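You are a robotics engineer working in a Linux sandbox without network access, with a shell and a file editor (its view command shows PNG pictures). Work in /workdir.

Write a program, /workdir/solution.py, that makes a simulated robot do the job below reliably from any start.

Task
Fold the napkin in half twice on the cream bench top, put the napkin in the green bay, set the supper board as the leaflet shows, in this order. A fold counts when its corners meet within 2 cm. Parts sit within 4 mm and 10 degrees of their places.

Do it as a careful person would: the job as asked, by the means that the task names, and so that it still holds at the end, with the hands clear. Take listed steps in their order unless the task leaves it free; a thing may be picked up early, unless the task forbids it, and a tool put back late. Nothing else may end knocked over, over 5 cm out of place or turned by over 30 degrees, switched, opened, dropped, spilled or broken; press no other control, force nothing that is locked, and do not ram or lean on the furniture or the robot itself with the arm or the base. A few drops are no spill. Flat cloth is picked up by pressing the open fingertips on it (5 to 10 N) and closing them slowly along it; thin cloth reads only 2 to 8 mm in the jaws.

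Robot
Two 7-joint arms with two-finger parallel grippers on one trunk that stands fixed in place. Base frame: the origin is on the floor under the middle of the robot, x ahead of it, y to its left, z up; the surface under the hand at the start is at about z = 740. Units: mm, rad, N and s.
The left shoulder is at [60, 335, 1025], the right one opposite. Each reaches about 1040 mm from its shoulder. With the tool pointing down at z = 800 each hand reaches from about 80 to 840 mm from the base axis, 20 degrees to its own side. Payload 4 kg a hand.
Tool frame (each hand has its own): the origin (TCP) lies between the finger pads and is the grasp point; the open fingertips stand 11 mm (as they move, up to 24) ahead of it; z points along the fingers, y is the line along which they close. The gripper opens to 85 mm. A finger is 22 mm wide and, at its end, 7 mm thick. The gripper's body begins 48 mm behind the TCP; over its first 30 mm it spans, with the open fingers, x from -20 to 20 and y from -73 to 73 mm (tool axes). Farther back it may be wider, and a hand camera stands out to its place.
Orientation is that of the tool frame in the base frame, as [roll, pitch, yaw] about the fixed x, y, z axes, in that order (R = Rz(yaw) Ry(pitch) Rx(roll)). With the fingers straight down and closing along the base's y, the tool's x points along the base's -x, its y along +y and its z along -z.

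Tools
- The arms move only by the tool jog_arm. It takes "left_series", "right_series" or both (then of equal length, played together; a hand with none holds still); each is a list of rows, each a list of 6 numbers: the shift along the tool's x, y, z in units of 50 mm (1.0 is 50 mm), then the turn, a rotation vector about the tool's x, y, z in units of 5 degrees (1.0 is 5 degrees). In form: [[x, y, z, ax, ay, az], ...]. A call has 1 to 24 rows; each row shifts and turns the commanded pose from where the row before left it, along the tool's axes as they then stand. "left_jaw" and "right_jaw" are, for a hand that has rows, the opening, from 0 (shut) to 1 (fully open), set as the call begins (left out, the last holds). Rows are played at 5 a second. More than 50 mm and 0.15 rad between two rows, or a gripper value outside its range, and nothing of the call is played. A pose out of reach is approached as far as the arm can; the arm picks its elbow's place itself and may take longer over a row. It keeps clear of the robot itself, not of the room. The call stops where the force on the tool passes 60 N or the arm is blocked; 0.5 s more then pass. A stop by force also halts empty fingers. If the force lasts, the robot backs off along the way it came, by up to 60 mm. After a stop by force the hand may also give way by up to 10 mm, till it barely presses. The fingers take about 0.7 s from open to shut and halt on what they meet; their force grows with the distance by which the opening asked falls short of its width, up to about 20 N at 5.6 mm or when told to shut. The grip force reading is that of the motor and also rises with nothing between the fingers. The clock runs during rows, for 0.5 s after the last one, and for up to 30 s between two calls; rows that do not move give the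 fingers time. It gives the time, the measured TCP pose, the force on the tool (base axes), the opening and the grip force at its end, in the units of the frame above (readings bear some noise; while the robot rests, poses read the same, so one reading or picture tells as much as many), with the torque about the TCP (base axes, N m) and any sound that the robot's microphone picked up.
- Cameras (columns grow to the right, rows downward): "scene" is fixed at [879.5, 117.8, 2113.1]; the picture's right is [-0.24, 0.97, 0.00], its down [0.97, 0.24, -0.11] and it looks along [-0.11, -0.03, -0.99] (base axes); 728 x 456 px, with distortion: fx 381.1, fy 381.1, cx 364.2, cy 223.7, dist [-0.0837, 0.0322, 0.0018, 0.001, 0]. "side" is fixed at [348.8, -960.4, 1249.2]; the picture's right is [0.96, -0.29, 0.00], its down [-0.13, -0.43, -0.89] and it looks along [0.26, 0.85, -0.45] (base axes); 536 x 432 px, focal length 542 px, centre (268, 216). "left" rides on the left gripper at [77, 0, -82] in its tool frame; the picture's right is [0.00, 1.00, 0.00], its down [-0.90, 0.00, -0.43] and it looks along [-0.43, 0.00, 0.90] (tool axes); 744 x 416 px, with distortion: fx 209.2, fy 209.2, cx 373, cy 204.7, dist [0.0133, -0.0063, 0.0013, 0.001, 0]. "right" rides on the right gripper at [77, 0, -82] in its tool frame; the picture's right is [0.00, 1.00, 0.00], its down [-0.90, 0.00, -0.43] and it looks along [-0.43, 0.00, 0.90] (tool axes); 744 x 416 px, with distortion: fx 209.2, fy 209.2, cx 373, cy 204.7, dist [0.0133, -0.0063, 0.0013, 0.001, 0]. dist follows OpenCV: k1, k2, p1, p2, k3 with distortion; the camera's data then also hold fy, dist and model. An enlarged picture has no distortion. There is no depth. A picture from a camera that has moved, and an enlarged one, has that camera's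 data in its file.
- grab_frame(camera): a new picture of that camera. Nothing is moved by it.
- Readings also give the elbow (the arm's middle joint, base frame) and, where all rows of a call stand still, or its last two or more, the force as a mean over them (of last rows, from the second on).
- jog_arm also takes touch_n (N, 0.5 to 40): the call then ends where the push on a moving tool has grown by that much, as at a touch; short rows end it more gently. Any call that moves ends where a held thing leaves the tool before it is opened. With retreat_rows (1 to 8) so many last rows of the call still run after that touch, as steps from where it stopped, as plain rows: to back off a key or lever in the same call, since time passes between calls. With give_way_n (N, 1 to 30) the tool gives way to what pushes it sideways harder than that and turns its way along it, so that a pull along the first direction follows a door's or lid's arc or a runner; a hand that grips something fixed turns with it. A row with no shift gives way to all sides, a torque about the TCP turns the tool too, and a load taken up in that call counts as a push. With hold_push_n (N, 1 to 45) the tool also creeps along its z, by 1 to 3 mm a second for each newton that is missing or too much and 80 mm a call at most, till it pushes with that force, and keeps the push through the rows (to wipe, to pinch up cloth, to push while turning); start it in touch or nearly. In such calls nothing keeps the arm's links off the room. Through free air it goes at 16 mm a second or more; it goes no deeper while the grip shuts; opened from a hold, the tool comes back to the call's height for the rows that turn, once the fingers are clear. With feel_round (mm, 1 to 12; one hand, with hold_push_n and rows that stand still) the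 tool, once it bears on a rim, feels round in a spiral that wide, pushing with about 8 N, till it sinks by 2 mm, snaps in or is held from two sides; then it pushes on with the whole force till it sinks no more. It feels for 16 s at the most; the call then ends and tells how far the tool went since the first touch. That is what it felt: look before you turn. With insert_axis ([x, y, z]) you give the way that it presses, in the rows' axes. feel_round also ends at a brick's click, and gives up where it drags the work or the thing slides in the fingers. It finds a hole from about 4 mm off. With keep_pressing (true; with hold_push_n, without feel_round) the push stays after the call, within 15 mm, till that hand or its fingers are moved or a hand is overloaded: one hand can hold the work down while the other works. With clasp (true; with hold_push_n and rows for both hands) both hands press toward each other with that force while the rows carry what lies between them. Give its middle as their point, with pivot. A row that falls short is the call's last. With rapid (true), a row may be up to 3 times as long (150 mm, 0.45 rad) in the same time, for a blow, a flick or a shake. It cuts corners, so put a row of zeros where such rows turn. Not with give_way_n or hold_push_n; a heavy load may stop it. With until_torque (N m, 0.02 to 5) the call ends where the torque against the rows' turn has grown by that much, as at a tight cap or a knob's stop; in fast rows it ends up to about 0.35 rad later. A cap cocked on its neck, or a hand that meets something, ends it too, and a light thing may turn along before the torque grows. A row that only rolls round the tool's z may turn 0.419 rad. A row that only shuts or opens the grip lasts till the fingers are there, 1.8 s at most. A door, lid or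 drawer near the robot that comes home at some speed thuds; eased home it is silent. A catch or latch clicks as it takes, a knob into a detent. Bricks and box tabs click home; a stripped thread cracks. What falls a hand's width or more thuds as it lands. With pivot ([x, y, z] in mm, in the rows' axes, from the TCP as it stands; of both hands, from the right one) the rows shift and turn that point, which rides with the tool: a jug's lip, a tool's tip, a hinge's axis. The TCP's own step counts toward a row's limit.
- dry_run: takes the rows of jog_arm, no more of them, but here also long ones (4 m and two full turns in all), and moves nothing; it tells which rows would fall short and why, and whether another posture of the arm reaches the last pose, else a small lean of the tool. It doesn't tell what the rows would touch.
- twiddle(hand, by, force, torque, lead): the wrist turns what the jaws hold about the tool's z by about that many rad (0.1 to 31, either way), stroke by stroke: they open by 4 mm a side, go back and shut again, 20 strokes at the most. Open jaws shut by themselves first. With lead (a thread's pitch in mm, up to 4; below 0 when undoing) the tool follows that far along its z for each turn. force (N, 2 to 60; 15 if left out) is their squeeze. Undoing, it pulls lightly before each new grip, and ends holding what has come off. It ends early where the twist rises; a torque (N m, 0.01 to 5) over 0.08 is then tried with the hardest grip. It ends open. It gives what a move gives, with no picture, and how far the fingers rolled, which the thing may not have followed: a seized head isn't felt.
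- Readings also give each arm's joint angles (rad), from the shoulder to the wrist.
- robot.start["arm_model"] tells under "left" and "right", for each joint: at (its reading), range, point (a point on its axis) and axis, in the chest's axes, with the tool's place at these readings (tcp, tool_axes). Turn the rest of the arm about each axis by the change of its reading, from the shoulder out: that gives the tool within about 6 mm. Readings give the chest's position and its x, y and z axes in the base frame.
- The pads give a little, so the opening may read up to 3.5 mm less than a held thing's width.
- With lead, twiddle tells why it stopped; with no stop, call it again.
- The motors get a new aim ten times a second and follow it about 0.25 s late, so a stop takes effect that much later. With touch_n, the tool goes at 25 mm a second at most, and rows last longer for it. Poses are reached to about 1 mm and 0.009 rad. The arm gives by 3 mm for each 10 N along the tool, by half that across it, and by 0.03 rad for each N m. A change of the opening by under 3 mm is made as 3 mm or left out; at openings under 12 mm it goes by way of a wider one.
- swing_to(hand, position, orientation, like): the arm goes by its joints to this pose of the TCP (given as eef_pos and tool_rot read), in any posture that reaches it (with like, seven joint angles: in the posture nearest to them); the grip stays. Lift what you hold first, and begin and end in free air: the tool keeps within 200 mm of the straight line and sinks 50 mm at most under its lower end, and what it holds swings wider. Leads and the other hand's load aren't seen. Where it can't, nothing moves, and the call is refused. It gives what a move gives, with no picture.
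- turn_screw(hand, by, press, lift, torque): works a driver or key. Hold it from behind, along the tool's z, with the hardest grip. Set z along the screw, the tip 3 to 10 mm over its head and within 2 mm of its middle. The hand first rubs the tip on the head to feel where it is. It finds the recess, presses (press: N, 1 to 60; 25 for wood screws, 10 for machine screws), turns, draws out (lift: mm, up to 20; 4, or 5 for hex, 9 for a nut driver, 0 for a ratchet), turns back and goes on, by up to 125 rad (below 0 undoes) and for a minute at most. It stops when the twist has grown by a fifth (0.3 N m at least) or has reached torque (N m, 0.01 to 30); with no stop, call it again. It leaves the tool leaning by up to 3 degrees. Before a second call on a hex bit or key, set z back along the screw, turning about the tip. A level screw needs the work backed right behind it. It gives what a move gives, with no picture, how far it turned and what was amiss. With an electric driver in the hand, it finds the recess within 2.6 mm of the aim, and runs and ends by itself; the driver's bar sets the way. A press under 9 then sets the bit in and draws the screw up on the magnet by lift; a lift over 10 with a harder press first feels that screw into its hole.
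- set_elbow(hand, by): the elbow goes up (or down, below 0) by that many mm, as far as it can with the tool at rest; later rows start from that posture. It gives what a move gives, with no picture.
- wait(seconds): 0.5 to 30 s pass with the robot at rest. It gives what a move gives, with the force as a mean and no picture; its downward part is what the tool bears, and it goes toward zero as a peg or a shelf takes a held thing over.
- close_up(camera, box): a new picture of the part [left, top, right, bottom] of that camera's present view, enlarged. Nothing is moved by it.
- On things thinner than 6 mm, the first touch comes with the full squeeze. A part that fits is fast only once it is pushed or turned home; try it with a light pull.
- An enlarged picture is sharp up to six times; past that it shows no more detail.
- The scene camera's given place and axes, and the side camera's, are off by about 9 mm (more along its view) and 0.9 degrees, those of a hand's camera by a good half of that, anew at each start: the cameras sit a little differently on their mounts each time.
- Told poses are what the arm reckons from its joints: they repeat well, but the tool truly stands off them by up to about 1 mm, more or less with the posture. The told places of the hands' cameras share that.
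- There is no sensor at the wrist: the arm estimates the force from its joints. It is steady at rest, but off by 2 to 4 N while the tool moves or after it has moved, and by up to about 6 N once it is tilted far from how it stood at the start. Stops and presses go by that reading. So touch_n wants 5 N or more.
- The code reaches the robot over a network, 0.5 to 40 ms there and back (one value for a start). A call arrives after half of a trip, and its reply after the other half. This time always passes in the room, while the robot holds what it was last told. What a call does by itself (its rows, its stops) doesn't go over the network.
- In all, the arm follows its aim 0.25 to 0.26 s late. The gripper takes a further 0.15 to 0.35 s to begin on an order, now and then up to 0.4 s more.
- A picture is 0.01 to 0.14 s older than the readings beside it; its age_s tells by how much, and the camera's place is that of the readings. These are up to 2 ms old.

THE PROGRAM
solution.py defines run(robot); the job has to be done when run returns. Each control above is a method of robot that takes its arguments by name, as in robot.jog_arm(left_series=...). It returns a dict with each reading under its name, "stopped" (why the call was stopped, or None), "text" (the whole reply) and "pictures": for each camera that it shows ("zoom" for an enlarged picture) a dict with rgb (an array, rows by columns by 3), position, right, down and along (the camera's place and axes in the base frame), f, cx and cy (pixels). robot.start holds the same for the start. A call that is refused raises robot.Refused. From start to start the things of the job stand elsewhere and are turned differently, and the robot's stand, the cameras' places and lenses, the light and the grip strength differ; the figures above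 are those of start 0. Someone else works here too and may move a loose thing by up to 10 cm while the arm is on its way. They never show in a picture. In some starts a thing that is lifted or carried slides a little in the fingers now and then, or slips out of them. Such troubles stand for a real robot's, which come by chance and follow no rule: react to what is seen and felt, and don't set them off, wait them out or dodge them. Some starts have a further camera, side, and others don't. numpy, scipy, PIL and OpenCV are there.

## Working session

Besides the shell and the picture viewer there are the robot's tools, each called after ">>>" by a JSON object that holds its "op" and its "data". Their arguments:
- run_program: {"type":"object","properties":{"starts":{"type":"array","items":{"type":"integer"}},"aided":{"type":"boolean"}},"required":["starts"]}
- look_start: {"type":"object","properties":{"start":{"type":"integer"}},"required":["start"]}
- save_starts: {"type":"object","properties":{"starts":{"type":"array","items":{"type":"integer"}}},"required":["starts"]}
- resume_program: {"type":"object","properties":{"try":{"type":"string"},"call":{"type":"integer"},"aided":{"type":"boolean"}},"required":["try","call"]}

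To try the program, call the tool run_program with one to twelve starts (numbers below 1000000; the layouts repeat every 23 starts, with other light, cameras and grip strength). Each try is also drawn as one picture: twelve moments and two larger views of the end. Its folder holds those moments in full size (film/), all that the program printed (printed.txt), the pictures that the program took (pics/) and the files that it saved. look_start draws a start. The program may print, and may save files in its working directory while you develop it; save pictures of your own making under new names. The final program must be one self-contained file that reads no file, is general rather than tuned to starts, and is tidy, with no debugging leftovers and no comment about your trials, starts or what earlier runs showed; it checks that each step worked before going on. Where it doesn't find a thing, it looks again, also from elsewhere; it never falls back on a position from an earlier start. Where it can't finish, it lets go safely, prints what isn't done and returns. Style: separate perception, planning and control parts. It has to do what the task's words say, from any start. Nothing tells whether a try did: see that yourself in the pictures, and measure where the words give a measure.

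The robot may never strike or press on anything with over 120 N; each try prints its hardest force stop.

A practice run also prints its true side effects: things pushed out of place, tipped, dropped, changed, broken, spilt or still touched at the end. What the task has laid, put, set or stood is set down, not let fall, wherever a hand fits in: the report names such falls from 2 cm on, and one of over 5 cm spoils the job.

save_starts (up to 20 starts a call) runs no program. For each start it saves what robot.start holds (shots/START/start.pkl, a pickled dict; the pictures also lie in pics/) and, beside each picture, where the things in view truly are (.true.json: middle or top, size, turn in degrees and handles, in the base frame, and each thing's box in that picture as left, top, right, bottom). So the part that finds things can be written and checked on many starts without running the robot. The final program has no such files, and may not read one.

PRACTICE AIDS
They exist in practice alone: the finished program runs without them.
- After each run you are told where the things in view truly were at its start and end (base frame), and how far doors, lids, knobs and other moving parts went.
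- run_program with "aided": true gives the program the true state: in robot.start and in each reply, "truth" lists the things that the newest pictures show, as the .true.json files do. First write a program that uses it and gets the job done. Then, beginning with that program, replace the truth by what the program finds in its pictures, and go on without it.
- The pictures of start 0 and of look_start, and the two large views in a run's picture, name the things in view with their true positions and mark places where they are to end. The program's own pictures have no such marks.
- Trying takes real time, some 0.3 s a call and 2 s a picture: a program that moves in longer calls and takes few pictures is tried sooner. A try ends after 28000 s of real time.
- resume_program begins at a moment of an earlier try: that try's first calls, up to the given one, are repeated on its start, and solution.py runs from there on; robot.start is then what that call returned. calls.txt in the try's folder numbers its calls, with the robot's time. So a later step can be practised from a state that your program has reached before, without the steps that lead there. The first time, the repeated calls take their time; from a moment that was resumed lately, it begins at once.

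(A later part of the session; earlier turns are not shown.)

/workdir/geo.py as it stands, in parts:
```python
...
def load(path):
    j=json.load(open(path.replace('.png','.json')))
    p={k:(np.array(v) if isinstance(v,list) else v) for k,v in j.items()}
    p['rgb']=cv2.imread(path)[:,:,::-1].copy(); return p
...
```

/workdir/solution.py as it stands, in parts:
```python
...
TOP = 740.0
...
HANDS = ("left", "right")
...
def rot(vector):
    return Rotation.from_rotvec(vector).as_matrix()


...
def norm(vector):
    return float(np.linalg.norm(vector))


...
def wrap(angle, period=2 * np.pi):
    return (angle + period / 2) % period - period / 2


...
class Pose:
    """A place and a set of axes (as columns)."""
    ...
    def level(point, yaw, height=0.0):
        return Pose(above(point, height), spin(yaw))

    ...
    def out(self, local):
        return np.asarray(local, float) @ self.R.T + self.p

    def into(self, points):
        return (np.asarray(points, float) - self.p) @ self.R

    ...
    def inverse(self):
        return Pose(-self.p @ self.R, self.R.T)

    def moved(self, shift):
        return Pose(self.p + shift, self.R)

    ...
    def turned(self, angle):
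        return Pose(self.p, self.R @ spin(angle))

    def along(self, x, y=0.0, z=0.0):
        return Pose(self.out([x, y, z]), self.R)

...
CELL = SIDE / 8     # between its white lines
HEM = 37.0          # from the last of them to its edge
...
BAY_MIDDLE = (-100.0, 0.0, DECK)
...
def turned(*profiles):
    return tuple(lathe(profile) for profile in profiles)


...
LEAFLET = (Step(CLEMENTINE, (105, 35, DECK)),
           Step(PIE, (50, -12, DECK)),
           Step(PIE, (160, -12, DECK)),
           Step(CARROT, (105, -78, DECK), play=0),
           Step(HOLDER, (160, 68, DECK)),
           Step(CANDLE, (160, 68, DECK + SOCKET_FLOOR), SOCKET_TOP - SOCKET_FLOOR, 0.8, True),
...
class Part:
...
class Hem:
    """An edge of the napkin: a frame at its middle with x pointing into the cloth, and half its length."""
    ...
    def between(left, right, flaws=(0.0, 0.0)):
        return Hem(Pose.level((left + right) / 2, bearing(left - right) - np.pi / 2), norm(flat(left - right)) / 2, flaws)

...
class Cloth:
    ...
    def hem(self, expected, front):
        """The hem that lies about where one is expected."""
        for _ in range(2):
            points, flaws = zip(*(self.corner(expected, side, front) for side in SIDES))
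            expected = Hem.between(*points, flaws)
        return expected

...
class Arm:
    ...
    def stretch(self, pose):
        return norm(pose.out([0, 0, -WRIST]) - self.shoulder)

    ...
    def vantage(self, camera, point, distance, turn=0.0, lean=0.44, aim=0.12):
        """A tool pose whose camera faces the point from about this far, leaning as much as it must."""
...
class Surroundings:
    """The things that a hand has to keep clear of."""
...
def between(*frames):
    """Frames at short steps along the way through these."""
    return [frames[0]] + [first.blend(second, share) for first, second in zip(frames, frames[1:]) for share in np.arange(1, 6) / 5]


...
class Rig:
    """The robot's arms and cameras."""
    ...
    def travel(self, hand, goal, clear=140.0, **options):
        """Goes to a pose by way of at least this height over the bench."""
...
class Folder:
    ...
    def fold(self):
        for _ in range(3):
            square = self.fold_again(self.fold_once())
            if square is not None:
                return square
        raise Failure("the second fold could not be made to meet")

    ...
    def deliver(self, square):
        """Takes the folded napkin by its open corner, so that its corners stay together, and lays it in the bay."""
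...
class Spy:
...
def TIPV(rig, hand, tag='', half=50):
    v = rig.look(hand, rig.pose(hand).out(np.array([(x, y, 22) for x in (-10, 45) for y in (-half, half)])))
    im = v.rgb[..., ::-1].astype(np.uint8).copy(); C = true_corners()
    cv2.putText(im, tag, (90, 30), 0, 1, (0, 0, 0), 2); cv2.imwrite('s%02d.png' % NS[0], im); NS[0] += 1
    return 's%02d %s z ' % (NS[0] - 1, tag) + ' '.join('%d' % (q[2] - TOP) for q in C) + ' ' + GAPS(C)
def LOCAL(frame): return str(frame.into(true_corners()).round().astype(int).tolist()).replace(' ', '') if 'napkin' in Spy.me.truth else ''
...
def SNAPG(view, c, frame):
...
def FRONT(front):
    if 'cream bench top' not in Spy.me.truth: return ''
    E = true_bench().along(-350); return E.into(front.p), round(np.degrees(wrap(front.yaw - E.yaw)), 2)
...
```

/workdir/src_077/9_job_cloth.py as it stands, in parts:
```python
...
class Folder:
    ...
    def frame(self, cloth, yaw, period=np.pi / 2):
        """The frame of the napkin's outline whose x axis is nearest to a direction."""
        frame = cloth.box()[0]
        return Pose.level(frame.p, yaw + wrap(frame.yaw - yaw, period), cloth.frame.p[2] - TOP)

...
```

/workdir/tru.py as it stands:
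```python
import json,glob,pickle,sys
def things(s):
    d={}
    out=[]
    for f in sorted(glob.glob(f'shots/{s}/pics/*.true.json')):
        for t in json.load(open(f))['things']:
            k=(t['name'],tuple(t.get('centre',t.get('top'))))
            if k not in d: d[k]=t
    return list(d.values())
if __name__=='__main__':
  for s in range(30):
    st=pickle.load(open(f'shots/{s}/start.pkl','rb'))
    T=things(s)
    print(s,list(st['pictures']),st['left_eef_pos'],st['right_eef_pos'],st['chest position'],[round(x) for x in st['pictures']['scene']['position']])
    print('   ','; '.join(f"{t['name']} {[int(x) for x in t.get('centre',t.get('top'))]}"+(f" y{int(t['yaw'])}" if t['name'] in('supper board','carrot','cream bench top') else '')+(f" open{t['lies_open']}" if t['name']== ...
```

```bash
cd /workdir && sed -n 272,305p src/6*.py; cat lg.py t25.py t36.py
```

```text
        return [self.pose(frame, x, height, tilt) for (x, height, _), tilt in zip(stops, self.tilts(frame, stops)[0])]

    def width(self):
        """How far the hand's camera stands out toward the other hand."""
        return 100 * np.cos(self.swing) - 96 * abs(np.sin(self.swing))


def outside(values, low, high):
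    return np.maximum(np.maximum(low - values, values - high), 0)


def taking_cost(arms, room, clamp, frame):
    """How awkward it is to take hold at the front edge: for the arm's reach, the robot's body and what stands beside the bench."""
    wrist = lathe([(46, z) for z in range(-120, -361, -40)], 8)
    poses = [clamp.pose(frame, x, height) for x, height in TAKING[:3:2]]
    points = np.vstack([pose.out(np.vstack([gripper_points(54), wrist])) for pose in poses])
    plate = np.maximum((np.abs(points[:, :2] - PLATE[0]) - PLATE[1]).max(1), points[:, 2] - TOP)
    bases = [np.linalg.norm((points - arm.shoulder)[:, :2], axis=1).min() - 50 for arm in arms.values()]
    beside = np.maximum(BENCH_SIZE[1] / 2 - np.abs(room.bench.into(points)[:, 1]), points[:, 2] - TOP)
    stretch = np.array([clamp.arm.stretch(pose) for pose in poses])
    return (0.1 * outside(np.array([plate.min(), beside.min(), *bases]), 18, np.inf).sum()
            + 0.05 * outside(stretch, NEAREST, REACH).sum() + 1.2 * (clamp.tilt - 0.25) + 0.6 * clamp.swing ** 2)


def clamp_options(arms, room, frame, hand, reach):
    """The ways for a hand to take hold of cloth that ends so far to its side of a frame, each with its cost."""
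    side = SIDES[HANDS.index(hand)]
    for swing, tilt in product(np.arange(0.1, 1.01, 0.1), (0.25, 0.4, 0.55, 0.7)):
        clamp = Clamp(hand, arms[hand], side * max(reach - 15 - 12 * swing, 0), -side * swing, tilt)
        yield taking_cost(arms, room, clamp, frame), clamp


def plan_clamps(arms, room, frame, half):
    """The cost of folding from a hem that overhangs the front edge at a frame, and each hand's hold for that."""
import sys,re,glob,json
import numpy as np
# lg.py run [starts] : compact history
def C(l):
    m=re.findall(r'\[\[-?\d+,-?\d+,-?\d+\].*\]\]',l); return np.array(json.loads(m[-1])) if m else None
def mx(c): return int(max(np.linalg.norm(a-b) for a in c for b in c))
for d in sorted(glob.glob(f'runs/{sys.argv[1]}_start*'),key=lambda d:int(d.split('start')[1])):
    s=d.split('start')[1]
    if len(sys.argv)>2 and s not in sys.argv[2:]: continue
    out=[]; L=open(d+'/log.txt').read().split('\n'); stage=0
    for l in L:
        w=l.split()
        if not w: continue
        if w[0] in('SPREAD','FOLD1','FOLD2','DONE'): out.append(w[0][0]+w[0][-1]+'@'+w[1]); stage={'SPREAD':1,'FOLD1':2,'FOLD2':3,'DONE':4}[w[0]]
        elif re.match(r'o\d+ ',l):
            if stage==0: out.append(f'|{w[0][1:]}:{w[3][1:]}')
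            elif '|' in l and l.split('|')[1].strip():
                c=np.array([[int(x) for x in t.split(',')] for t in l.split('|')[1].split()[:4]]); D=np.linalg.norm(c[:,None]-c,axis=2)
                if mx(c)>380 and np.sort(D,axis=1)[:,1].min()>100: out.append(f'|{w[0][1:]}:{w[3][1:]}')
                elif mx(c)<150: out.append(f'<{mx(c)}>')
                else:
                    p=min(((D[0,1],D[2,3]),(D[0,3],D[1,2])),key=sum); out.append('<%d/%d>'%p)
        elif w[0]=='corners': out.append(w[1]+str(max(int(float(x)) for x in l.split('[')[2].split(']')[0].split())))
        elif w[0]=='draw': out.append('HANG' if l.count('[[')==2 else 'pull')
        elif w[0]=='slide': out.append('sl')
        elif w[0] in('UNDO1','UNDO2'): out.append(w[0]+'@'+w[1]); stage=1
        elif w[0] in('flaw1','flaw2'): out.append('f'+w[0][-1]+'['+','.join(str(int(float(x))) for x in l.split('[')[1].split(']')[0].split())+']')
        elif w[0]=='flaw3': out.append('f3='+w[1])
        elif w[0]=='berth': out.append('berth')
        elif w[0]=='page': out.append('page'+w[1])
        elif w[0]=='strip': out.append('V%s,%s'%(w[1],w[2]))
        elif w[0]=='lifted': b=re.findall(r'\[([^\[\]]*)\]',l)[:2]; out.append('L'+'|'.join(','.join(x.replace('.','').split()) for x in b)+'n'+l.split(']')[2].split()[0])
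        elif w[0]=='hang': out.append('b'+w[1])
        elif w[0]=='smooth': out.append('sm')
        elif w[0]=='pleat': out.append('P'+'/'.join(re.findall(r"', (\d+\.\d)",l)))
        elif w[0]=='pinch' and w[2]=='0.0,': out.append('MISS')
        elif 'STOP' in l or 'short' in l or l.startswith('the '): out.append('!'+l.strip()[:30])
    print(s,' '.join(out))
# mock run: kinematic robot, recorded or synthetic looks.  t25.py run_dir first_look last_look
import sys,re,os,glob,json,pickle,time
os.chdir('/workdir'); src=open('solution.py').read().replace("open('log.txt', 'w')","sys.stdout")
exec(compile(src,'solution.py','exec'))
from tru import things
def SNAPC(*a): return ''
def PEEK(*a): return ''
SIDEV=TIPV=SNAPG=LOCAL=PEEK
true_corners=lambda: np.zeros((4,3))
CURE=CLOSED=0
def pic(path):
    j=json.load(open(path.replace('.png','.json'))); j['rgb']=cv2.imread(path)[:,:,::-1].copy(); return j
class Bot:
    Refused=KeyError
    def __init__(s,st): s.start=st; s.r={k:v for k,v in st.items() if k!='pictures'}; s.r['stopped']=None; s.worst=0
    def jog_arm(s,**k):
        r=s.r=dict(s.r)
        for h in HANDS:
            if h+'_series' not in k: continue
            P=Pose(np.array(r[h+'_eef_pos'],float),Rotation.from_euler('xyz',r[h+'_tool_rot']).as_matrix())
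            for row in k[h+'_series']:
                assert norm(row[:3])<=1.001 and norm(row[3:])*np.radians(5)<=.1501,row
                Q=P@Pose(np.array(row[:3])*50,rot(np.radians(5)*np.array(row[3:])))
                if k.get('touch_n') and Q.out([0,0,22])[2]<TOP+3: break
                P=Q; st=ARMS[h].stretch(P)
                if st>735: print('   !! stretch',h,round(st),BENCH.into(P.p))
            r[h+'_eef_pos']=P.p.tolist(); r[h+'_tool_rot']=Rotation.from_matrix(P.R).as_euler('xyz').tolist()
            if h+'_jaw' in k: r[h+'_width']=max(2.1,85*k[h+'_jaw'])
        return r
class Fake:
    red,yellow='r','y'
    def __init__(s,fr,hx,hy): s.fr,s.h=fr,(hx,hy)
    def sample(s,im,pts):
        l=s.fr.into(pts)[...,:2]; ins=(np.abs(l)<s.h).all(-1); line=(np.abs(wrap(l,38.5))<2.5).any(-1)&(np.abs(l)<np.array(s.h)-8).all(-1)
        return np.where(ins&~line,1.,.05).astype(np.float32) if im=='r' else np.where(ins,0.,.2).astype(np.float32)
d=sys.argv[1]; s=int(d.split('start')[1]); T=things(s); g=lambda n:[t for t in T if t['name']==n]
st=pickle.load(open(f'shots/{s}/start.pkl','rb'))
b=g('cream bench top')[0]; BENCH=bench=Pose.level(b['top'],np.radians(b['yaw']+90))
bd=g('green bay')[0]; board=Pose.level(bd['top'],np.radians(bd['yaw'])); board=board.moved(board.R@[100,0,0])
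parts=[Part(k,Pose.level(t['centre'],np.radians(t.get('yaw',0)))) for k in {s.kind for s in LEAFLET} for t in g(k.name)]
parts=[p for p in parts if bench.into(p.pose.p)[1]<70 or p.kind.name!='candle ring']
L=[l for l in open(f'runs/{d}/log.txt') if re.match(r'o\d\d ',l)]; F=sorted(glob.glob(f'runs/{d}/pics/*_zoom.png'))[-len(L):]
LOOKS=list(zip(L,F))[int(sys.argv[2]):int(sys.argv[3])+1]
class Place: pass
place=Place(); place.bench,place.board=bench,board; place.rig=Rig(Spy(Bot(st))); ARMS=place.rig.arms
state={}
class Mock(Folder):
    def find(s): return np.array(g('napkin')[0]['centre'])
    def look(s,height=2.,distances=(),hand=None):
        if LOOKS:
            l,f=LOOKS.pop(0); C=bench.out(np.array([[float(x) for x in w.split(',')] for w in l.split('|')[1].split()[:4]])); print(l[:3])
            v=View(pic(f),np.zeros(6),(0,0)); pts=grid(Pose.level(bench.out([100,400,0]),0),150,150,10); r=v.sample(v.red,pts); y=v.sample(v.yellow,pts); ok=r<np.nanpercentile(r,30)
            v=View(pic(f),np.zeros(6),(np.nanmedian(r[ok])-0.05,np.nanmedian(y[ok])-0.2)); s.cloth=Cloth(v,Pose.level(C.mean(0),bench.yaw,2),380)
        else:
            fr=state.setdefault('fr',Pose.level(bench.out([-170,300,0]),bench.yaw)); s.cloth=Cloth(Fake(fr,*state.setdefault('h',[154,154])),Pose.level(fr.p,bench.yaw,height),380)
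        s.middle=s.cloth.middle; return s.cloth
    def draw(s,pulls):
        super().draw(pulls)
        if len(pulls)==2: state['fr']=Pose.level(s.middle+27*unit(sum(toward(p.headings[-1]) for p in pulls.values())),pulls['left'].headings[-1]+np.pi/4)
    def slide(s,a,b):
        super().slide(a,b); fr=state['fr']; r=unit(flat(a-fr.p)); t=np.cross(UP,r); d=flat(b-a); state['fr']=Pose.level(fr.p+(d@r)*r+.25*(d@t)*t,fr.yaw+(d@t)/295)
    def shove(s,a,b,*k,**kk):
        print('SHOVE',bench.into(a.p)[:2].round(),round(np.degrees(wrap(a.yaw-bench.yaw))),bench.into(b.p)[:2].round(),round(np.degrees(wrap(b.yaw-bench.yaw)))); r=super().shove(a,b,*k,**kk); state['fr']=b@a.inverse()@state['fr'] if r else state['fr']; return r
    def take_line(s,cloth,frame,*k):
        r=super().take_line(cloth,frame,*k); LOOKS.clear(); state['h']=[154,154]; state['line']=frame; return r
    def open_square(s,fr):
        state['undo']=1; return super().open_square(fr)
    def open_strip(s,fr):
        state['open']=1; return super().open_strip(fr)
    def fold_again(s,fr,*k):
        state['undo']=0; return super().fold_again(fr,*k)
    def strip_flaw(s,fr):
        super().strip_flaw(fr); state['n']=state.get('n',0)+1; return 30 if state['n']==1 else 3
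    def square_flaw(s,fr): super().square_flaw(fr); return 3
    def hang(s,edge): super().hang(edge); state['h']=[154,154]
def slip(hands):
    Rig.slip_off(place.rig,hands); P=place.rig.pose(hands[0])
    if len(hands)==2: state['fr']=state['line']; state['h']=[154,75.5]
    elif state.get('undo'): fr=state['fr']; d=max([fr.turned(k*np.pi/2) for k in range(4)],key=lambda q:q.into(P.p)[0]); state['fr']=d.along(100); state['h']=[154,75.5]
    else: state['fr']=Pose.level(P.p-65*bench.R[:,0],bench.yaw); state['h']=[75.5,75.5]
place.rig.slip_off=slip
def look(cam,points=None):
    P=place.rig.pose(cam); state['k']=state.get('k',0)+1; return Fake(Pose.level(P.p-20*P.R[:,0],P.yaw).along(0,12*(state['k']==1)),77,76)
place.rig.look=look
f=Mock(place); f.room=Room(Surroundings(bench,board,parts)); t0=time.time()
f.deliver(f.fold()); print('mock done',round(time.time()-t0))
import glob,pickle,time,sys
src=''.join(open(f).read() for f in sorted(glob.glob('src/[1-6]*.py')))
def DBG(*a): print(*a)
exec(compile(src,'src','exec'))
from tru import things
np.set_printoptions(precision=2,suppress=True,legacy='1.25')
def setup(s):
    st=pickle.load(open(f'shots/{s}/start.pkl','rb')); th=things(s)
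    arms={h:Arm(st['arm_model'][h],np.array(st['chest position'])) for h in HANDS}
    b=[t for t in th if t['name']=='cream bench top'][0]; bench=Pose.level(b['top'],np.radians(b['yaw']+90))
    bd=([t for t in th if t['name']=='supper board']+[0])[0]; bay=[t for t in th if 'bay' in t['name']][0]
    c=lambda t: np.array(t.get('centre',t.get('top')),float)
    bd=bd or {'centre':c(bay)+100*bench.R[:,1]*(1 if s%23 in (10,15) else -1)}
    board=Pose.level(c(bd),bearing(c(bd)-c(bay)))
    parts=[Part(k,Pose.level(c(t),np.radians(t.get('yaw',0)))) for t in th for k in KINDS if k.name==t['name']]
    return arms,Room(Surroundings(bench,board,parts)),bench.along(-350),bench
if __name__=='__main__':
  for s in map(int,sys.argv[1:]):
    arms,room,front,bench=setup(s); t=time.time(); print('==',s,[front.into(a.shoulder)[:2].round() for a in arms.values()])
    for half in (157,75):
        f=plan_station(arms,room,front,front.out([150,330,0]),half); cost,cl=plan_clamps(arms,room,f,half)
        print('   ',round(cost,2),[(round(c.swing,1),c.tilt,round(taking_cost(arms,room,c,f),2),np.round(c.tilts(f,HANGING+LAYING)[0],1).tolist()) for c in cl])
    plan_delivery(arms,room,front,front.out([100,300,0])); print('   t',round(time.time()-t,1))
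```

```bash
cd /workdir && cat > t37.py <<'EOF'
# mock run of the face-grasp Folder: kinematic robot, ideal cloth.  t37.py start
import sys,re,os,glob,json,pickle,time
os.chdir('/workdir'); src=open('solution.py').read().replace("open('log.txt', 'w')","sys.stdout")
exec(compile(src,'solution.py','exec'))
from tru import things
def SNAPC(*a): return ''
def PEEK(*a): return ''
SIDEV=TIPV=SNAPG=LOCAL=FRONT=PEEK
true_corners=lambda: np.zeros((4,3))
class Bot:
    Refused=KeyError
    def __init__(s,st): s.start=st; s.r={k:v for k,v in st.items() if k!='pictures'}; s.r['stopped']=None
    def jog_arm(s,**k):
        r=s.r=dict(s.r)
        for h in HANDS:
            if h+'_series' not in k: continue
            P=Pose(np.array(r[h+'_eef_pos'],float),Rotation.from_euler('xyz',r[h+'_tool_rot']).as_matrix())
            for row in k[h+'_series']:
                assert norm(row[:3])<=1.001 and norm(row[3:])*np.radians(5)<=.1501,row
                Q=P@Pose(np.array(row[:3])*50,rot(np.radians(5)*np.array(row[3:])))
                if k.get('touch_n') and Q.out([0,0,22])[2]<TOP+3: break
                P=Q; st=ARMS[h].stretch(P)
                if st>735 or st<250: print('   !! stretch',h,round(st),FR.into(P.p))
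            r[h+'_eef_pos']=P.p.tolist(); r[h+'_tool_rot']=Rotation.from_matrix(P.R).as_euler('xyz').tolist()
            if h+'_jaw' in k: r[h+'_width']=max(2.1,85*k[h+'_jaw'])
        return r
class Fake:
    red,yellow='r','y'
    def sample(s,im,pts):
        l=S['fr'].into(pts)[...,:2]; h=np.array(S['h']); ins=(np.abs(l)<h).all(-1); line=(np.abs(wrap(h-np.abs(l)-HEM,CELL))<2.5).any(-1)&(np.abs(l)<h-8).all(-1)|((np.abs(wrap(h-np.abs(l)-HEM,CELL))<2.5)&(np.abs(l)<h-8)).any(-1)&(np.abs(l)<h-5).all(-1)
        line=((np.abs(wrap(h-np.abs(l)-HEM,CELL))<2.5)&(np.abs(l)<h-8)).any(-1)&(np.abs(l)<h-4).all(-1)
        return np.where(ins&~line,1.,.05).astype(np.float32) if im=='r' else np.where(ins,0.,.2).astype(np.float32)
s=int(sys.argv[1]); T=things(s); g=lambda n:[t for t in T if t['name']==n]
st=pickle.load(open(f'shots/{s}/start.pkl','rb'))
b=g('cream bench top')[0]; bench=Pose.level(b['top'],np.radians(b['yaw']+90)); FR=bench.along(-350)
bd=g('green bay')[0]; board=Pose.level(bd['top'],np.radians(bd['yaw'])); board=board.moved(board.R@[100,0,0])
parts=[Part(k,Pose.level(t['centre'],np.radians(t.get('yaw',0)))) for k in {s.kind for s in LEAFLET} for t in g(k.name)]
class Place: pass
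place=Place(); place.bench,place.board=bench,board; place.rig=Rig(Spy(Bot(st))); ARMS=place.rig.arms
S={'fr':FR.along(300,380).turned(float(sys.argv[2]) if len(sys.argv)>2 else .3),'h':[157,157]}
place.rig.look=lambda *a,**k: Fake()
place.rig.view_past_fingers=lambda hand,point,distance: (place.rig.travel(hand, ARMS[hand].vantage(place.rig.cameras[hand], point, distance, lean=0.15, aim=0.3)),Fake())[1]
class Mock(Folder):
    def find(s): return S['fr'].p
    def locate_front(s): return FR.along(0,FR.into(s.middle)[1])
    def slide(s,ways,*a):
        super().slide(ways,*a); w=list(ways.values())
        if len(w)==2: A,B=(Hem.between(w[0][k].p,w[1][k].p).frame for k in (0,-1))
        else: A,B=w[0][0],w[0][-1]
        q=B@A.inverse()@S['fr']; S['fr']=Pose.level(q.p,q.yaw)
    def lower_hem(s,e):
        S['fr']=e.frame.along(150); S['h']=[150,e.half]; return super().lower_hem(e)
    def double(s,hem,allowed):
        r=super().double(hem,allowed); S['fr']=r[0].frame.along(75); S['h']=[75.2,154 if hem.whole else 75.2]; return r
    def settle_in_bay(s,hand):
        S['fr']=Pose.level(board.out(BAY_MIDDLE),board.yaw).along(25); super().settle_in_bay(hand)
f=Mock(place,Surroundings(bench,board,parts)); t0=time.time()
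f.deliver(f.fold()); print('mock done',round(time.time()-t0))
EOF
timeout 500 python3 t37.py 0 2>&1 | cut -c1-220 | grep -v '^$' | head -90
```

```text
  station 157.0 -55.0 [0.6, 0.4, 0.3, 0.3, 0.3, 0.3, 0.3, 1.7, 2.2]
  hems ([[103.0, 103.0], [198.0, -197.0]], (0.0, 0.0))
  slide {'left': [[222, -158], [70, -198]]}
   press 0.0 [(array([0., 0., 2.]), [0.0, 0.0, 0.0], 0)]
  hems ([[99.0, 89.0], [28.0, -218.0]], (0.0, 0.0))
  slide {'left': [[141, 53], [23, 80]], 'right': [[81, -204], [23, -190]]}
   press 0.0 [(array([ 0.,  0., -1.]), [0.0, 0.0, 0.0], 20), (array([0., 0., 2.]), [0.0, 0.0, 0.0], 0)]
   !! stretch right 739 [ 23.6 191.2 250. ]
  hem [[-25.0, 101.0], [-25.0, -212.0]] [0. 0.] 
   over right 0.3 0.4 [-0.18, 0.56, -0.83, 1.42, 0.41, 1.35, 2.48]
   over left -0.1 0.25 [-0.08, 0.35, -0.4, 1.51, 0.14, 1.31, 2.82]
   shut [(2.1, array([0., 0., 0.]), [0.0, 0.0, 0.0]), (2.1, array([0., 0., 0.]), [0.0, 0.0, 0.0])]  
TAKEN 33
   at (-30, 325, 1.2) [(0, 2.1), (0, 2.1)]
   hang  
   at (100, 75, 0.7) [(0, 2.1), (0, 2.1)]
   lower [[22.0, 101.0], [21.0, -212.0]] [1. 1.]  
   at (6, 18, 0.7) [(0, 2.1), (0, 2.1)]
   down 
   at (-50, 130, 0.7) [(0, 16.0), (0, 16.0)]
FOLD1 46 [1. 1. 2.] 
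  station 75.25 -77.0 [1.0, 0.7, 0.6, 0.6, 0.6, 0.6, 0.6, 0.6, 0.6, 0.7, 0.7, 1.1, 2.6, 4.6, 7.4, 14.2, 22.2, 33.7]
  slide {'left': [[97, -56], [129, -77]]}
   press 0.0 [(array([0., 0., 5.]), [0.0, 0.0, 0.0], 0)]
TURNED 53
  hem [[-25.0, -2.0], [-25.0, -152.0]] [0. 0.] 
   over right 0.5 0.4 [-0.18, 0.56, -0.83, 1.42, 0.41, 1.35, 2.48]
   over left -0.5 0.25 [-0.08, 0.35, -0.4, 1.51, 0.14, 1.31, 2.82]
   shut [(2.1, array([0., 0., 0.]), [0.0, 0.0, 0.0]), (2.1, array([0., 0., 0.]), [0.0, 0.0, 0.0])]  
TAKEN 64
   at (-30, 325, 1.2) [(0, 2.1), (0, 2.1)]
   hang  
   at (100, 75, 0.7) [(0, 2.1), (0, 2.1)]
   lower [[22.0, -2.0], [21.0, -151.0]] [1. 1.]  
   at (6, 18, 0.7) [(0, 2.1), (0, 2.1)]
   down 
   at (-50, 130, 0.7) [(0, 16.0), (0, 16.0)]
FOLD2 77 [1. 2.] 
  delivery left 0.25 crowd 0.0 -0.2 0.25 49.0 45 [0.8, 0.8, 0.8, 0.8, 0.8, 0.9, 0.9, 0.9]
  slide {'left': [[97, -77], [68, 49]]}
   press 0.0 [(array([0., 0., 2.]), [0.0, 0.0, 0.0], 0)]
  diamond 85 0 0 0 
   over left -0.2 0.25 [-0.08, 0.35, -0.4, 1.51, 0.14, 1.31, 2.82]
   shut [(2.1, array([0., 0., 0.]), [0.0, 0.0, 0.0])]  
   over bay 2.1 0  
   at (0, 22, 0.9) [(0, 2.1)]
   bedded  
   at (-45, 130, 0.9) [(0, 20.0)]
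  in bay 103 [24.5 -0.5] 0 2 2 
  slide {'left': [[240, -474], [240, -450]]}
   press 0.0 [(array([  0.,   0., -10.]), [0.0, 0.0, 0.0], 6)]
  in bay 110 [0.5 1. ] 0 -21 2 
mock done 3
```

>>> {"op": "run_program", "data": {"starts": [0,2,7,10], "aided": true}}

```text
start 0: the program ran to its end; ended at 1436 s after 717 calls; force stops 0; side effects: none; picture: runs/086_start0/film.png
truly, at the start (base frame, mm): napkin middle [689.0, 391.0, 754.0], its own corners [[719.0, 417.0, 740.0], [767.0, 352.0, 741.0], [667.0, 270.0, 744.0], [620.0, 516.0, 741.0]], 35% lying open; cream bench top top [840.0, 130.0, 740.0], turned -90.0 degrees; green bay top [730.0, 60.0, 752.0], turned -90.0 degrees; milk bottle middle [681.0, -400.0, 786.0], turned -165.0 degrees; candle holder middle [556.0, 103.0, 757.0], turned 154.0 degrees; clementine middle [570.0, 15.0, 760.0], turned -110.0 degrees; mince pie middle [563.0, -109.0, 751.0], turned -1.0 degrees; mince pie middle [565.0, -211.0, 751.0], turned -168.0 degrees; candle middle [641.0, -319.0, 766.0], turned 61.0 degrees; candle ring middle [579.0, 197.0, 744.0], turned -71.0 degrees; carrot middle [768.0, -303.0, 749.0], turned 20.0 degrees; candle rest middle [555.0, -290.0, 748.0], turned -90.0 degrees; supper board middle [730.0, -40.0, 753.0], turned -90.0 degrees
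truly, at the end (base frame, mm): napkin middle [579.0, 444.0, 738.0], its own corners [[725.0, 360.0, 755.0], [477.0, 281.0, 730.0], [481.0, 571.0, 661.0], [614.0, 456.0, 753.0]], 53% lying open; cream bench top top [840.0, 130.0, 740.0], turned -90.0 degrees; green bay top [730.0, 60.0, 752.0], turned -90.0 degrees; milk bottle middle [681.0, -400.0, 786.0], turned -165.0 degrees; candle holder middle [556.0, 103.0, 757.0], turned 154.0 degrees; clementine middle [570.0, 15.0, 760.0], turned -110.0 degrees; mince pie middle [563.0, -109.0, 751.0], turned -1.0 degrees; mince pie middle [565.0, -211.0, 751.0], turned -168.0 degrees; candle middle [641.0, -319.0, 766.0], turned 61.0 degrees; candle ring middle [579.0, 197.0, 744.0], turned -71.0 degrees; carrot middle [768.0, -303.0, 749.0], turned 20.0 degrees
the first fold could not be made to meet

start 2: the program ran to its end; ended at 379 s after 200 calls; force stops 0; side effects: none; picture: runs/086_start2/film.png
truly, at the start (base frame, mm): napkin middle [653.0, 288.0, 755.0], its own corners [[676.0, 315.0, 741.0], [737.0, 261.0, 741.0], [672.0, 187.0, 741.0], [540.0, 365.0, 741.0]], 32% lying open; cream bench top top [840.0, 30.0, 740.0], turned -90.0 degrees; green bay top [730.0, -40.0, 752.0], turned -90.0 degrees; milk bottle middle [766.0, -468.0, 786.0], turned -176.0 degrees; candle holder middle [545.0, -58.0, 757.0], turned -55.0 degrees; clementine middle [576.0, 104.0, 760.0], turned 109.0 degrees; mince pie middle [565.0, -148.0, 751.0], turned -52.0 degrees; mince pie middle [569.0, -241.0, 751.0], turned -81.0 degrees; candle middle [594.0, -491.0, 766.0], turned 140.0 degrees; candle ring middle [688.0, 112.0, 744.0], turned -69.0 degrees; carrot middle [694.0, -386.0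, 749.0], turned -1.0 degrees; candle rest middle [555.0, -390.0, 748.0], turned -90.0 degrees; supper board middle [730.0, -140.0, 753.0], turned -90.0 degrees
truly, at the end (base frame, mm): napkin middle [723.0, -44.0, 755.0], its own corners [[654.0, -128.0, 756.0], [657.0, -121.0, 762.0], [647.0, -120.0, 753.0], [651.0, -127.0, 754.0]], 26% lying open; cream bench top top [840.0, 30.0, 740.0], turned -90.0 degrees; green bay top [730.0, -40.0, 752.0], turned -90.0 degrees; milk bottle middle [766.0, -468.0, 786.0], turned -176.0 degrees; candle holder middle [545.0, -58.0, 757.0], turned -55.0 degrees; clementine middle [576.0, 104.0, 760.0], turned 109.0 degrees; mince pie middle [565.0, -148.0, 751.0], turned -52.0 degrees; mince pie middle [569.0, -241.0, 751.0], turned -81.0 degrees; candle middle [594.0, -491.0, 766.0], turned 140.0 degrees; candle ring middle [688.0, 112.0, 744.0], turned -69.0 degrees; carrot middle [694.0, -386.0, 749.0], turned -1.0 degrees; supper board middle [730.0, -140.0, 753.0], turned -90.0 degrees; leaflet middle [1009.0, -105.0, 873.0], turned -102.0 degrees

start 7: the program ran to its end; ended at 677 s after 347 calls; force stops 0; side effects: none; picture: runs/086_start7/film.png
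truly, at the start (base frame, mm): napkin middle [649.0, 192.0, 755.0], its own corners [[659.0, 237.0, 741.0], [735.0, 202.0, 746.0], [721.0, 75.0, 745.0], [511.0, 228.0, 741.0]], 37% lying open; cream bench top top [840.0, -70.0, 740.0], turned -90.0 degrees; green bay top [730.0, -140.0, 752.0], turned -90.0 degrees; milk bottle middle [568.0, -401.0, 786.0], turned -45.0 degrees; candle holder middle [524.0, -99.0, 757.0], turned -80.0 degrees; clementine middle [558.0, -193.0, 760.0], turned 37.0 degrees; mince pie middle [568.0, -293.0, 751.0], turned -105.0 degrees; mince pie middle [590.0, -588.0, 751.0], turned 111.0 degrees; candle middle [855.0, -500.0, 766.0], turned 33.0 degrees; candle ring middle [570.0, -35.0, 744.0], turned -85.0 degrees; carrot middle [712.0, -516.0, 749.0], turned -10.0 degrees; candle rest middle [555.0, -490.0, 748.0], turned -90.0 degrees; supper board middle [730.0, -240.0, 753.0], turned -90.0 degrees
truly, at the end (base frame, mm): napkin middle [670.0, 128.0, 749.0], its own corners [[711.0, 62.0, 741.0], [727.0, 62.0, 741.0], [565.0, 85.0, 746.0], [616.0, 50.0, 741.0]], 27% lying open; cream bench top top [840.0, -70.0, 740.0], turned -90.0 degrees; green bay top [730.0, -140.0, 752.0], turned -90.0 degrees; milk bottle middle [568.0, -401.0, 786.0], turned -45.0 degrees; candle holder middle [524.0, -99.0, 757.0], turned -80.0 degrees; clementine middle [558.0, -193.0, 760.0], turned 37.0 degrees; mince pie middle [568.0, -293.0, 751.0], turned -105.0 degrees; mince pie middle [590.0, -588.0, 751.0], turned 111.0 degrees; candle middle [855.0, -500.0, 766.0], turned 33.0 degrees; candle ring middle [570.0, -35.0, 744.0], turned -85.0 degrees; carrot middle [712.0, -516.0, 749.0], turned -10.0 degrees; supper board middle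 [730.0, -240.0, 753.0], turned -90.0 degrees; leaflet middle [1026.0, -203.0, 873.0], turned -89.0 degrees; candle rest middle [555.0, -490.0, 748.0], turned -90.0 degrees
no hem of the napkin could be laid bare

start 10: the program ran to its end; ended at 345 s after 179 calls; force stops 0; side effects: none; picture: runs/086_start10/film.png
truly, at the start (base frame, mm): napkin middle [674.0, 239.0, 755.0], its own corners [[711.0, 274.0, 741.0], [757.0, 208.0, 752.0], [683.0, 139.0, 741.0], [564.0, 319.0, 741.0]], 35% lying open; cream bench top top [840.0, 30.0, 740.0], turned -90.0 degrees; green bay top [762.0, -252.0, 752.0], turned 93.0 degrees; milk bottle middle [644.0, -483.0, 786.0], turned -134.0 degrees; candle holder middle [562.0, -15.0, 757.0], turned -120.0 degrees; clementine middle [575.0, -113.0, 760.0], turned -84.0 degrees; mince pie middle [586.0, -213.0, 751.0], turned -72.0 degrees; mince pie middle [574.0, -307.0, 751.0], turned -66.0 degrees; candle middle [839.0, -455.0, 766.0], turned 6.0 degrees; candle ring middle [534.0, 66.0, 744.0], turned 114.0 degrees; carrot middle [667.0, -416.0, 749.0], turned -1.0 degrees; candle rest middle [555.0, -390.0, 748.0], turned -90.0 degrees
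truly, at the end (base frame, mm): napkin middle [755.0, -243.0, 756.0], its own corners [[674.0, -175.0, 754.0], [673.0, -182.0, 761.0], [678.0, -166.0, 753.0], [671.0, -172.0, 753.0]], 25% lying open; cream bench top top [840.0, 30.0, 740.0], turned -90.0 degrees; green bay top [762.0, -252.0, 752.0], turned 93.0 degrees; milk bottle middle [644.0, -483.0, 786.0], turned -134.0 degrees; candle holder middle [562.0, -15.0, 757.0], turned -120.0 degrees; clementine middle [575.0, -113.0, 760.0], turned -84.0 degrees; mince pie middle [586.0, -213.0, 751.0], turned -72.0 degrees; mince pie middle [574.0, -307.0, 751.0], turned -66.0 degrees; candle middle [839.0, -455.0, 766.0], turned 6.0 degrees; candle ring middle [534.0, 66.0, 744.0], turned 114.0 degrees; carrot middle [667.0, -416.0, 749.0], turned -1.0 degrees; supper board middle [756.0, -152.0, 753.0], turned 93.0 degrees; candle rest middle [555.0, -390.0, 748.0], turned -90.0 degrees; leaflet middle [1036.0, -187.0, 873.0], turned -92.0 degrees
```

```bash
cd /workdir; cut -c1-210 runs/086_start2/log.txt | grep -v 'press\|CAL' | head -70
```

```text
front (array([  1.2, 260.5,   0. ]), -0.24) [-2.6  0.   0. ]
  station 157.0 99.0 [0.6, 0.4, 0.3, 0.3, 0.3, 0.3, 0.7, 1.6, 3.0]
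o00 t66 n40 0.31  box 157 197 | -167,280,1 -106,226,1 -171,152,1 -304,329,1 
  hems None
  pull [[69, 44], [168, 190], [339, 234], [496, 155]]
  pinch [('left', 0.0, 15.7)]
  pinch [('left', 2.3, 3.1)]
o01 t108 n62 0.59  box 237 297 | -88,354,1 -180,334,1 -16,598,1 180,396,31 
  hems ([[339.0, 342.0], [176.0, 81.0]], (0.0, 0.0))
  slide {'left': [[222, 88], [89, -23]]}
o02 t123 n71 0.68  box 268 303 | -187,252,1 -310,225,1 -166,500,1 88,333,1 
  hems ([[189.0, 241.0], [46.0, -26.0]], (0.0, 0.0))
  slide {'left': [[219, 197], [65, 225]], 'right': [[101, -26], [39, -32]]}
o03 t156 n85 0.84  box 297 303 | -190,246,1 -364,196,-1 -336,509,1 -23,468,1 
  hems ([[22.0, 253.0], [-11.0, -51.0]], (0.0, 0.0))
  slide {'left': [[67, 223], [23, 231]], 'right': [[39, -34], [23, -33]]}
o04 t188 n101 0.81 CUT box 266 303 | -188,248,1 -370,194,-19 -370,508,-21 -67,504,2 
  hem [[-28.0, 253.0], [-27.0, -56.0]] [2. 0.] [[164,-6,1],[-18,-60,-19],[-17,254,-21],[286,250,2]]
   over right 0.1 0.4 [1.05, 0.94, -0.43, 1.34, 1.5, 1.12, -0.53]
   over left -0.2 0.25 [-1.8, 1.12, -1.17, 2.31, 0.56, -0.16, 2.29]
   shut [(8.7, array([-0.1,  0.5, -0.2]), [0.2, -0.4, -2.4]), (1.9, array([0.1, 0.3, 0.2]), [2.4, 0.2, -0.7])] s00  z 1 8 3 2  [[164,-6,1],[-17,-52,8],[-24,250,3],[285,250,2]]
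TAKEN 111
   at (-30, 325, 1.2) [(3, 8.4), (2, 1.9)]
   hang s01  z 36 338 341 32  [[-50,-59,36],[-41,-54,338],[-42,250,341],[-26,247,32]]
   at (100, 75, 0.7) [(2, 8.7), (1, 1.9)]
   lower [[12.0, 238.0], [29.0, -68.0]] [3. 3.] s02  z 4 84 82 1  [[25,-71,4],[85,-51,84],[78,252,82],[6,239,1]]
   at (6, 18, 0.7) [(0, 8.7), (1, 1.9)]
   down [[25,-71,4],[46,-62,28],[26,238,26],[6,239,1]]
   at (-50, 130, 0.7) [(1, 15.6), (1, 16.0)]
o05 t245 n130 0.47  box 150 306 | -327,183,4 -319,193,11 -340,493,3 -347,492,1 10:15 32:7
FOLD1 130 [3. 2. 2.] [[25,-71,4],[33,-61,11],[13,240,3],[6,239,1]]
  station 75.25 98.0 [1.1, 0.8, 0.7, 0.7, 0.6, 0.6, 0.6, 0.6, 0.6, 0.6, 0.6, 0.6, 0.7, 0.7, 0.9, 2.2, 4.6]
  slide {'left': [[96, 87], [129, 98]]}
TURNED 137
o06 t263 n140 0.36 CUT box 150 237 | -374,425,-16 -370,416,9 -67,430,3 -68,437,1 10:27 32:7
  hem [[-24.0, 168.0], [-23.0, 20.0]] [1. 2.] [[-22,171,-16],[-18,162,9],[285,176,3],[285,183,1]]
   over right 0.5 0.4 [1.2, 0.88, 0.02, 1.5, 1.84, 0.5, -1.01]
   over left -0.5 0.25 [-1.78, 1.37, -1.36, 2.26, 0.96, 0.18, 1.94]
   shut [(1.9, array([0.5, 0.2, 0.6]), [-0.5, -0.5, 0.3]), (9.9, array([ 0.3, -0.5, -0.5]), [2.8, 0.0, -1.3])] s03  z 7 7 3 1 10:4 32:7 [[-27,167,7],[-25,164,7],[284,176,3],[284,183,1]]
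TAKEN 150
   at (-30, 325, 1.2) [(1, 1.9), (1, 9.1)]
   hang s04  z 342 340 29 28 10:4 32:21 [[-47,167,342],[-45,164,340],[-36,172,29],[-56,179,28]]
   at (100, 75, 0.7) [(1, 1.9), (1, 9.5)]
   lower [[39.0, 183.0], [31.0, 36.0]] [3. 3.] s05  z 88 88 1 3 10:4 32:8 [[77,168,88],[79,165,88],[45,191,1],[38,189,3]]
   at (6, 18, 0.7) [(0, 1.9), (1, 9.5)]
   down [[45,183,30],[47,180,29],[45,191,1],[38,188,4]]
   at (-50, 130, 0.7) [(1, 16.0), (0, 15.6)]
o07 t325 n169 0.23  box 149 151 | -317,441,8 -312,437,11 -308,445,1 -315,443,2 10:7 20:12 21:13 30:7 31:11 32:7
FOLD2 169 [2. 2.] [[36,187,8],[41,183,11],[45,191,1],[38,189,2]]
  delivery left 0.31 crowd 0.0 -0.4 0.25 184.0 45 [0.8, 0.8, 0.8, 0.8, 0.8, 0.9, 0.9, 0.9]
  slide {'left': [[113, 103], [69, 184]]}
o08 t339 n178 0.23  box 150 150 | -393,432,-7 -388,434,0 -388,441,-14 -391,434,-12 10:9 20:13 21:16 30:6 31:12 32:8
  diamond 178 3 -2 0 [[-41,178,-7],[-36,180,0],[-35,187,-14],[-39,180,-12]]
   over left -0.4 0.25 [-1.81, 1.28, -1.29, 2.26, 0.8, 0.08, 2.1]
   shut [(3.0, array([0.3, 0. , 1.5]), [0.1, 0.8, 0.5])] s06  z 12 12 10 11 10:3 20:10 21:8 30:2 31:2 32:8 [[-41,177,12],[-38,178,12],[-36,186,10],[-40,179,11]]
   over bay 3.0 5 s07  z 293 290 289 292 10:5 20:10 21:8 30:2 31:4 32:8 [[189,-5,281],[193,-5,278],[192,3,277],[189,-4,280]]
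   at (0, 22, 0.9) [(1, 3.0)]
   bedded s08  z 62 60 58 62 10:3 20:9 21:8 30:2 31:4 32:8 [[-27,-4,50],[-25,-3,48],[-26,5,46],[-28,-2,50]]
   at (-45, 130, 0.9) [(1, 20.1)]
o09 t378 n200 0.23  box 150 150 | -187,-163,16 -184,-156,22 -194,-155,13 -190,-162,14 10:10 20:11 21:13 30:4 31:12 32:8
  in bay 200 [-1.  -4.3] 3 -13 2 [[88,-77,-4],[81,-74,2],[80,-84,-7],[87,-80,-6]]
DONE 200
```

```bash
cd /workdir && cut -c1-190 runs/086_start0/log.txt | grep -v 'press\|CAL\|   at \|over ' | head -70
```

```text
front (array([  0.1, 258.7,   0. ]), -0.17) [-3.3  0.   0. ]
  station 157.0 46.0 [0.5, 0.3, 0.3, 0.3, 0.3, 0.4, 0.4, 1.7, 1.9, 3.9]
o00 t65 n40 0.33  box 171 193 | -124,282,0 -76,216,1 -176,135,4 -222,381,1 
  hems None
  pull [[137, 92], [207, 210], [337, 255], [479, 192]]
   STOP 47 row 2 (left hand): the held thing left the tool; the commanded pose is now the measu
  pinch [('left', 0.0, 16.5)]
  pinch [('left', 7.1, 13.3)]
o01 t103 n61 0.59  box 241 297 | -82,325,1 -172,291,1 -78,587,2 163,432,26 
  hems ([[273.0, 332.0], [183.0, 41.0]], (0.0, 0.0))
  slide {'left': [[225, 59], [103, -66]]}
o02 t119 n70 0.71  box 274 304 | -169,202,1 -294,170,1 -202,470,2 83,354,1 
  hems ([[151.0, 214.0], [61.0, -80.0]], (0.0, 0.0))
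  slide {'left': [[190, 176], [29, 178]], 'right': [[115, -70], [26, -86]]}
o03 t151 n84 0.88  box 294 305 | -167,192,1 -370,145,-19 -372,457,-7 -58,450,3 
  hems ([[-17.0, 200.0], [-10.0, -104.0]], (0.0, 30.0))
   shut [(1.6, array([-0.5,  0.6,  0. ]), [-2.1, 0.6, 2.4]), (9.9, array([-0. , -0.7, -0.1]), [0.4, 2.0, -1.6])] s00  z 1 3 6 3  [[186,-61,1],[-20,-105,3],[-21,202,6],[293,198,3]]
TAKEN 94
   hang s01  z 32 335 341 27  [[-41,-106,32],[-44,-103,335],[-39,202,341],[-21,202,27]]
   lower [[25.0, 210.0], [12.0, -96.0]] [4. 2.] s02  z 4 81 87 1  [[8,-99,4],[83,-102,81],[83,202,87],[19,211,1]]
   down [[8,-99,4],[26,-93,23],[33,211,30],[18,211,1]]
o04 t210 n113 0.47  box 149 307 | -345,155,1 -345,154,8 -327,466,2 -333,466,1 10:7 32:6
FOLD1 113 [3. 3. 2.] [[8,-99,1],[8,-100,8],[24,212,2],[18,212,1]]
  station 75.25 44.0 [1.0, 0.7, 0.6, 0.6, 0.6, 0.6, 0.6, 0.6, 0.6, 0.7, 0.8, 1.2, 2.7, 4.6, 7.2, 13.5, 21.7, 33.0]
  slide {'left': [[93, 52], [129, 44]]}
TURNED 120
o05 t229 n123 0.36 CUT box 150 236 | -366,374,-20 -371,374,-17 -66,373,2 -67,380,1 10:6 32:7
  hem [[-25.0, 118.0], [-26.0, -32.0]] [0. 2.] [[-14,119,-20],[-19,119,-17],[286,121,2],[285,128,1]]
   shut [(1.6, array([-0.1, -0. ,  0.1]), [-3.5, 1.9, 0.6]), (2.1, array([ 0.6, -0.4,  0.3]), [0.8, 3.7, -1.1])] s03  z 0 4 2 1 10:16 32:7 [[-4,116,0],[-19,116,4],[286,121,2],[285,128,1]]
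TAKEN 133
   hang s04  z 178 335 20 -14  [[-13,-53,178],[-41,118,335],[-50,103,20],[-44,-46,-14]]
   lower [[10.0, 135.0], [-26.0, -57.0]] [ 6. 17.] s05  z 1 82 1 -19  [[206,-9,1],[83,117,82],[8,138,1],[-29,-34,-19]]
   hang s06  z 176 336 22 -13  [[-20,-66,176],[-42,117,336],[-55,108,22],[-42,-41,-13]]
   lower [[10.0, 137.0], [-31.0, -50.0]] [ 7. 22.] s07  z 1 82 1 -23  [[212,-14,1],[83,118,82],[9,140,1],[-23,-20,-23]]
   hang s08  z 175 336 23 -13  [[-19,-54,175],[-42,119,336],[-61,109,23],[-47,-37,-13]]
   lower [[5.0, 129.0], [-19.0, -49.0]] [ 4. 24.] s09  z 1 82 1 -16  [[211,-2,1],[84,118,82],[3,132,1],[-13,-3,-16]]
   down [[238,-14,14],[164,118,25],[3,132,1],[-12,-4,-16]]
o06 t316 n170 0.39  box 188 197 | -120,243,9 -200,366,21 -348,386,1 -366,251,-16 
  hem [[7.0, 131.0], [-31.0, -38.0]] [ 4. 22.] [[233,-10,9],[153,113,21],[3,132,1],[-13,-4,-16]]
  slide {'left': [[71, 28], [60, 44]]}
o07 t329 n179 0.39  box 188 201 | -129,264,10 -219,382,21 -369,393,-3 -363,256,-21 
  hem [[-21.0, 129.0], [15.0, -47.0]] [ 2. 18.] [[224,11,10],[133,129,21],[-18,138,-3],[-10,2,-21]]
  slide {'left': [[80, 58], [60, 44]]}
o08 t341 n188 0.36  box 171 200 | -162,245,7 -230,364,21 -370,391,-19 -351,256,-36 
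  hem [[-29.0, 130.0], [-17.0, -60.0]] [ 1. 20.] [[191,-8,7],[123,111,21],[-19,136,-19],[2,2,-36]]
  slide {'left': [[62, 40], [60, 44]]}
o09 t354 n197 0.36  box 171 200 | -165,244,7 -230,365,20 -370,397,-17 -361,248,-48 
  hem [[-30.0, 132.0], [-18.0, -59.0]] [ 0. 17.] [[188,-9,7],[123,112,20],[-19,142,-17],[-8,-6,-48]]
  slide {'left': [[61, 42], [60, 44]]}
o10 t365 n206 0.36  box 171 200 | -166,244,7 -230,365,21 -370,398,-16 -360,247,-48 
  hem [[-30.0, 132.0], [-19.0, -59.0]] [ 1. 18.] [[187,-9,7],[123,112,21],[-19,143,-16],[-7,-7,-48]]
  station 157.0 46.0 [0.5, 0.3, 0.3, 0.3, 0.3, 0.4, 0.4, 1.7, 1.9, 3.9]
o11 t368 n209 0.36  box 172 200 | -166,244,7 -230,365,21 -370,398,-16 -360,247,-48 
  hems None
  pull [[135, 91], [298, 192], [471, 109], [495, -81]]
  pinch [('left', 3.2, 2.6)]
o12 t399 n224 0.45  box 205 240 | 49,167,11 169,169,14 280,280,1 98,429,1 
  hems None
  pull [[439, 143], [326, 227], [204, 294], [53, 349]]
  pinch [('left', 2.1, 20.1)]
o13 t425 n238 0.40  box 186 251 | -179,421,13 -82,479,10 -50,597,-38 -305,645,1 
  hems ([[301.0, 343.0], [50.0, 394.0]], (0.0, 15.0))
  slide {'left': [[73, 354], [29, 340]]}
o14 t439 n247 0.37  box 172 265 | -178,427,14 -98,499,10 -84,594,-60 -355,631,1 
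  hems ([[266.0, 345.0], [1.0, 378.0]], (30.0, 15.0))
  slide {'left': [[232, 314], [269, 287]]}
o15 t454 n256 0.41  box 147 276 | -173,415,13 -80,478,10 -45,597,-39 -322,634,1 
  hems ([[303.0, 343.0], [33.0, 378.0]], (0.0, 15.0))
  slide {'left': [[269, 312], [306, 284]]}
o16 t470 n265 0.43  box 162 279 | -161,408,11 -62,462,9 -10,602,-15 -280,638,1 
```

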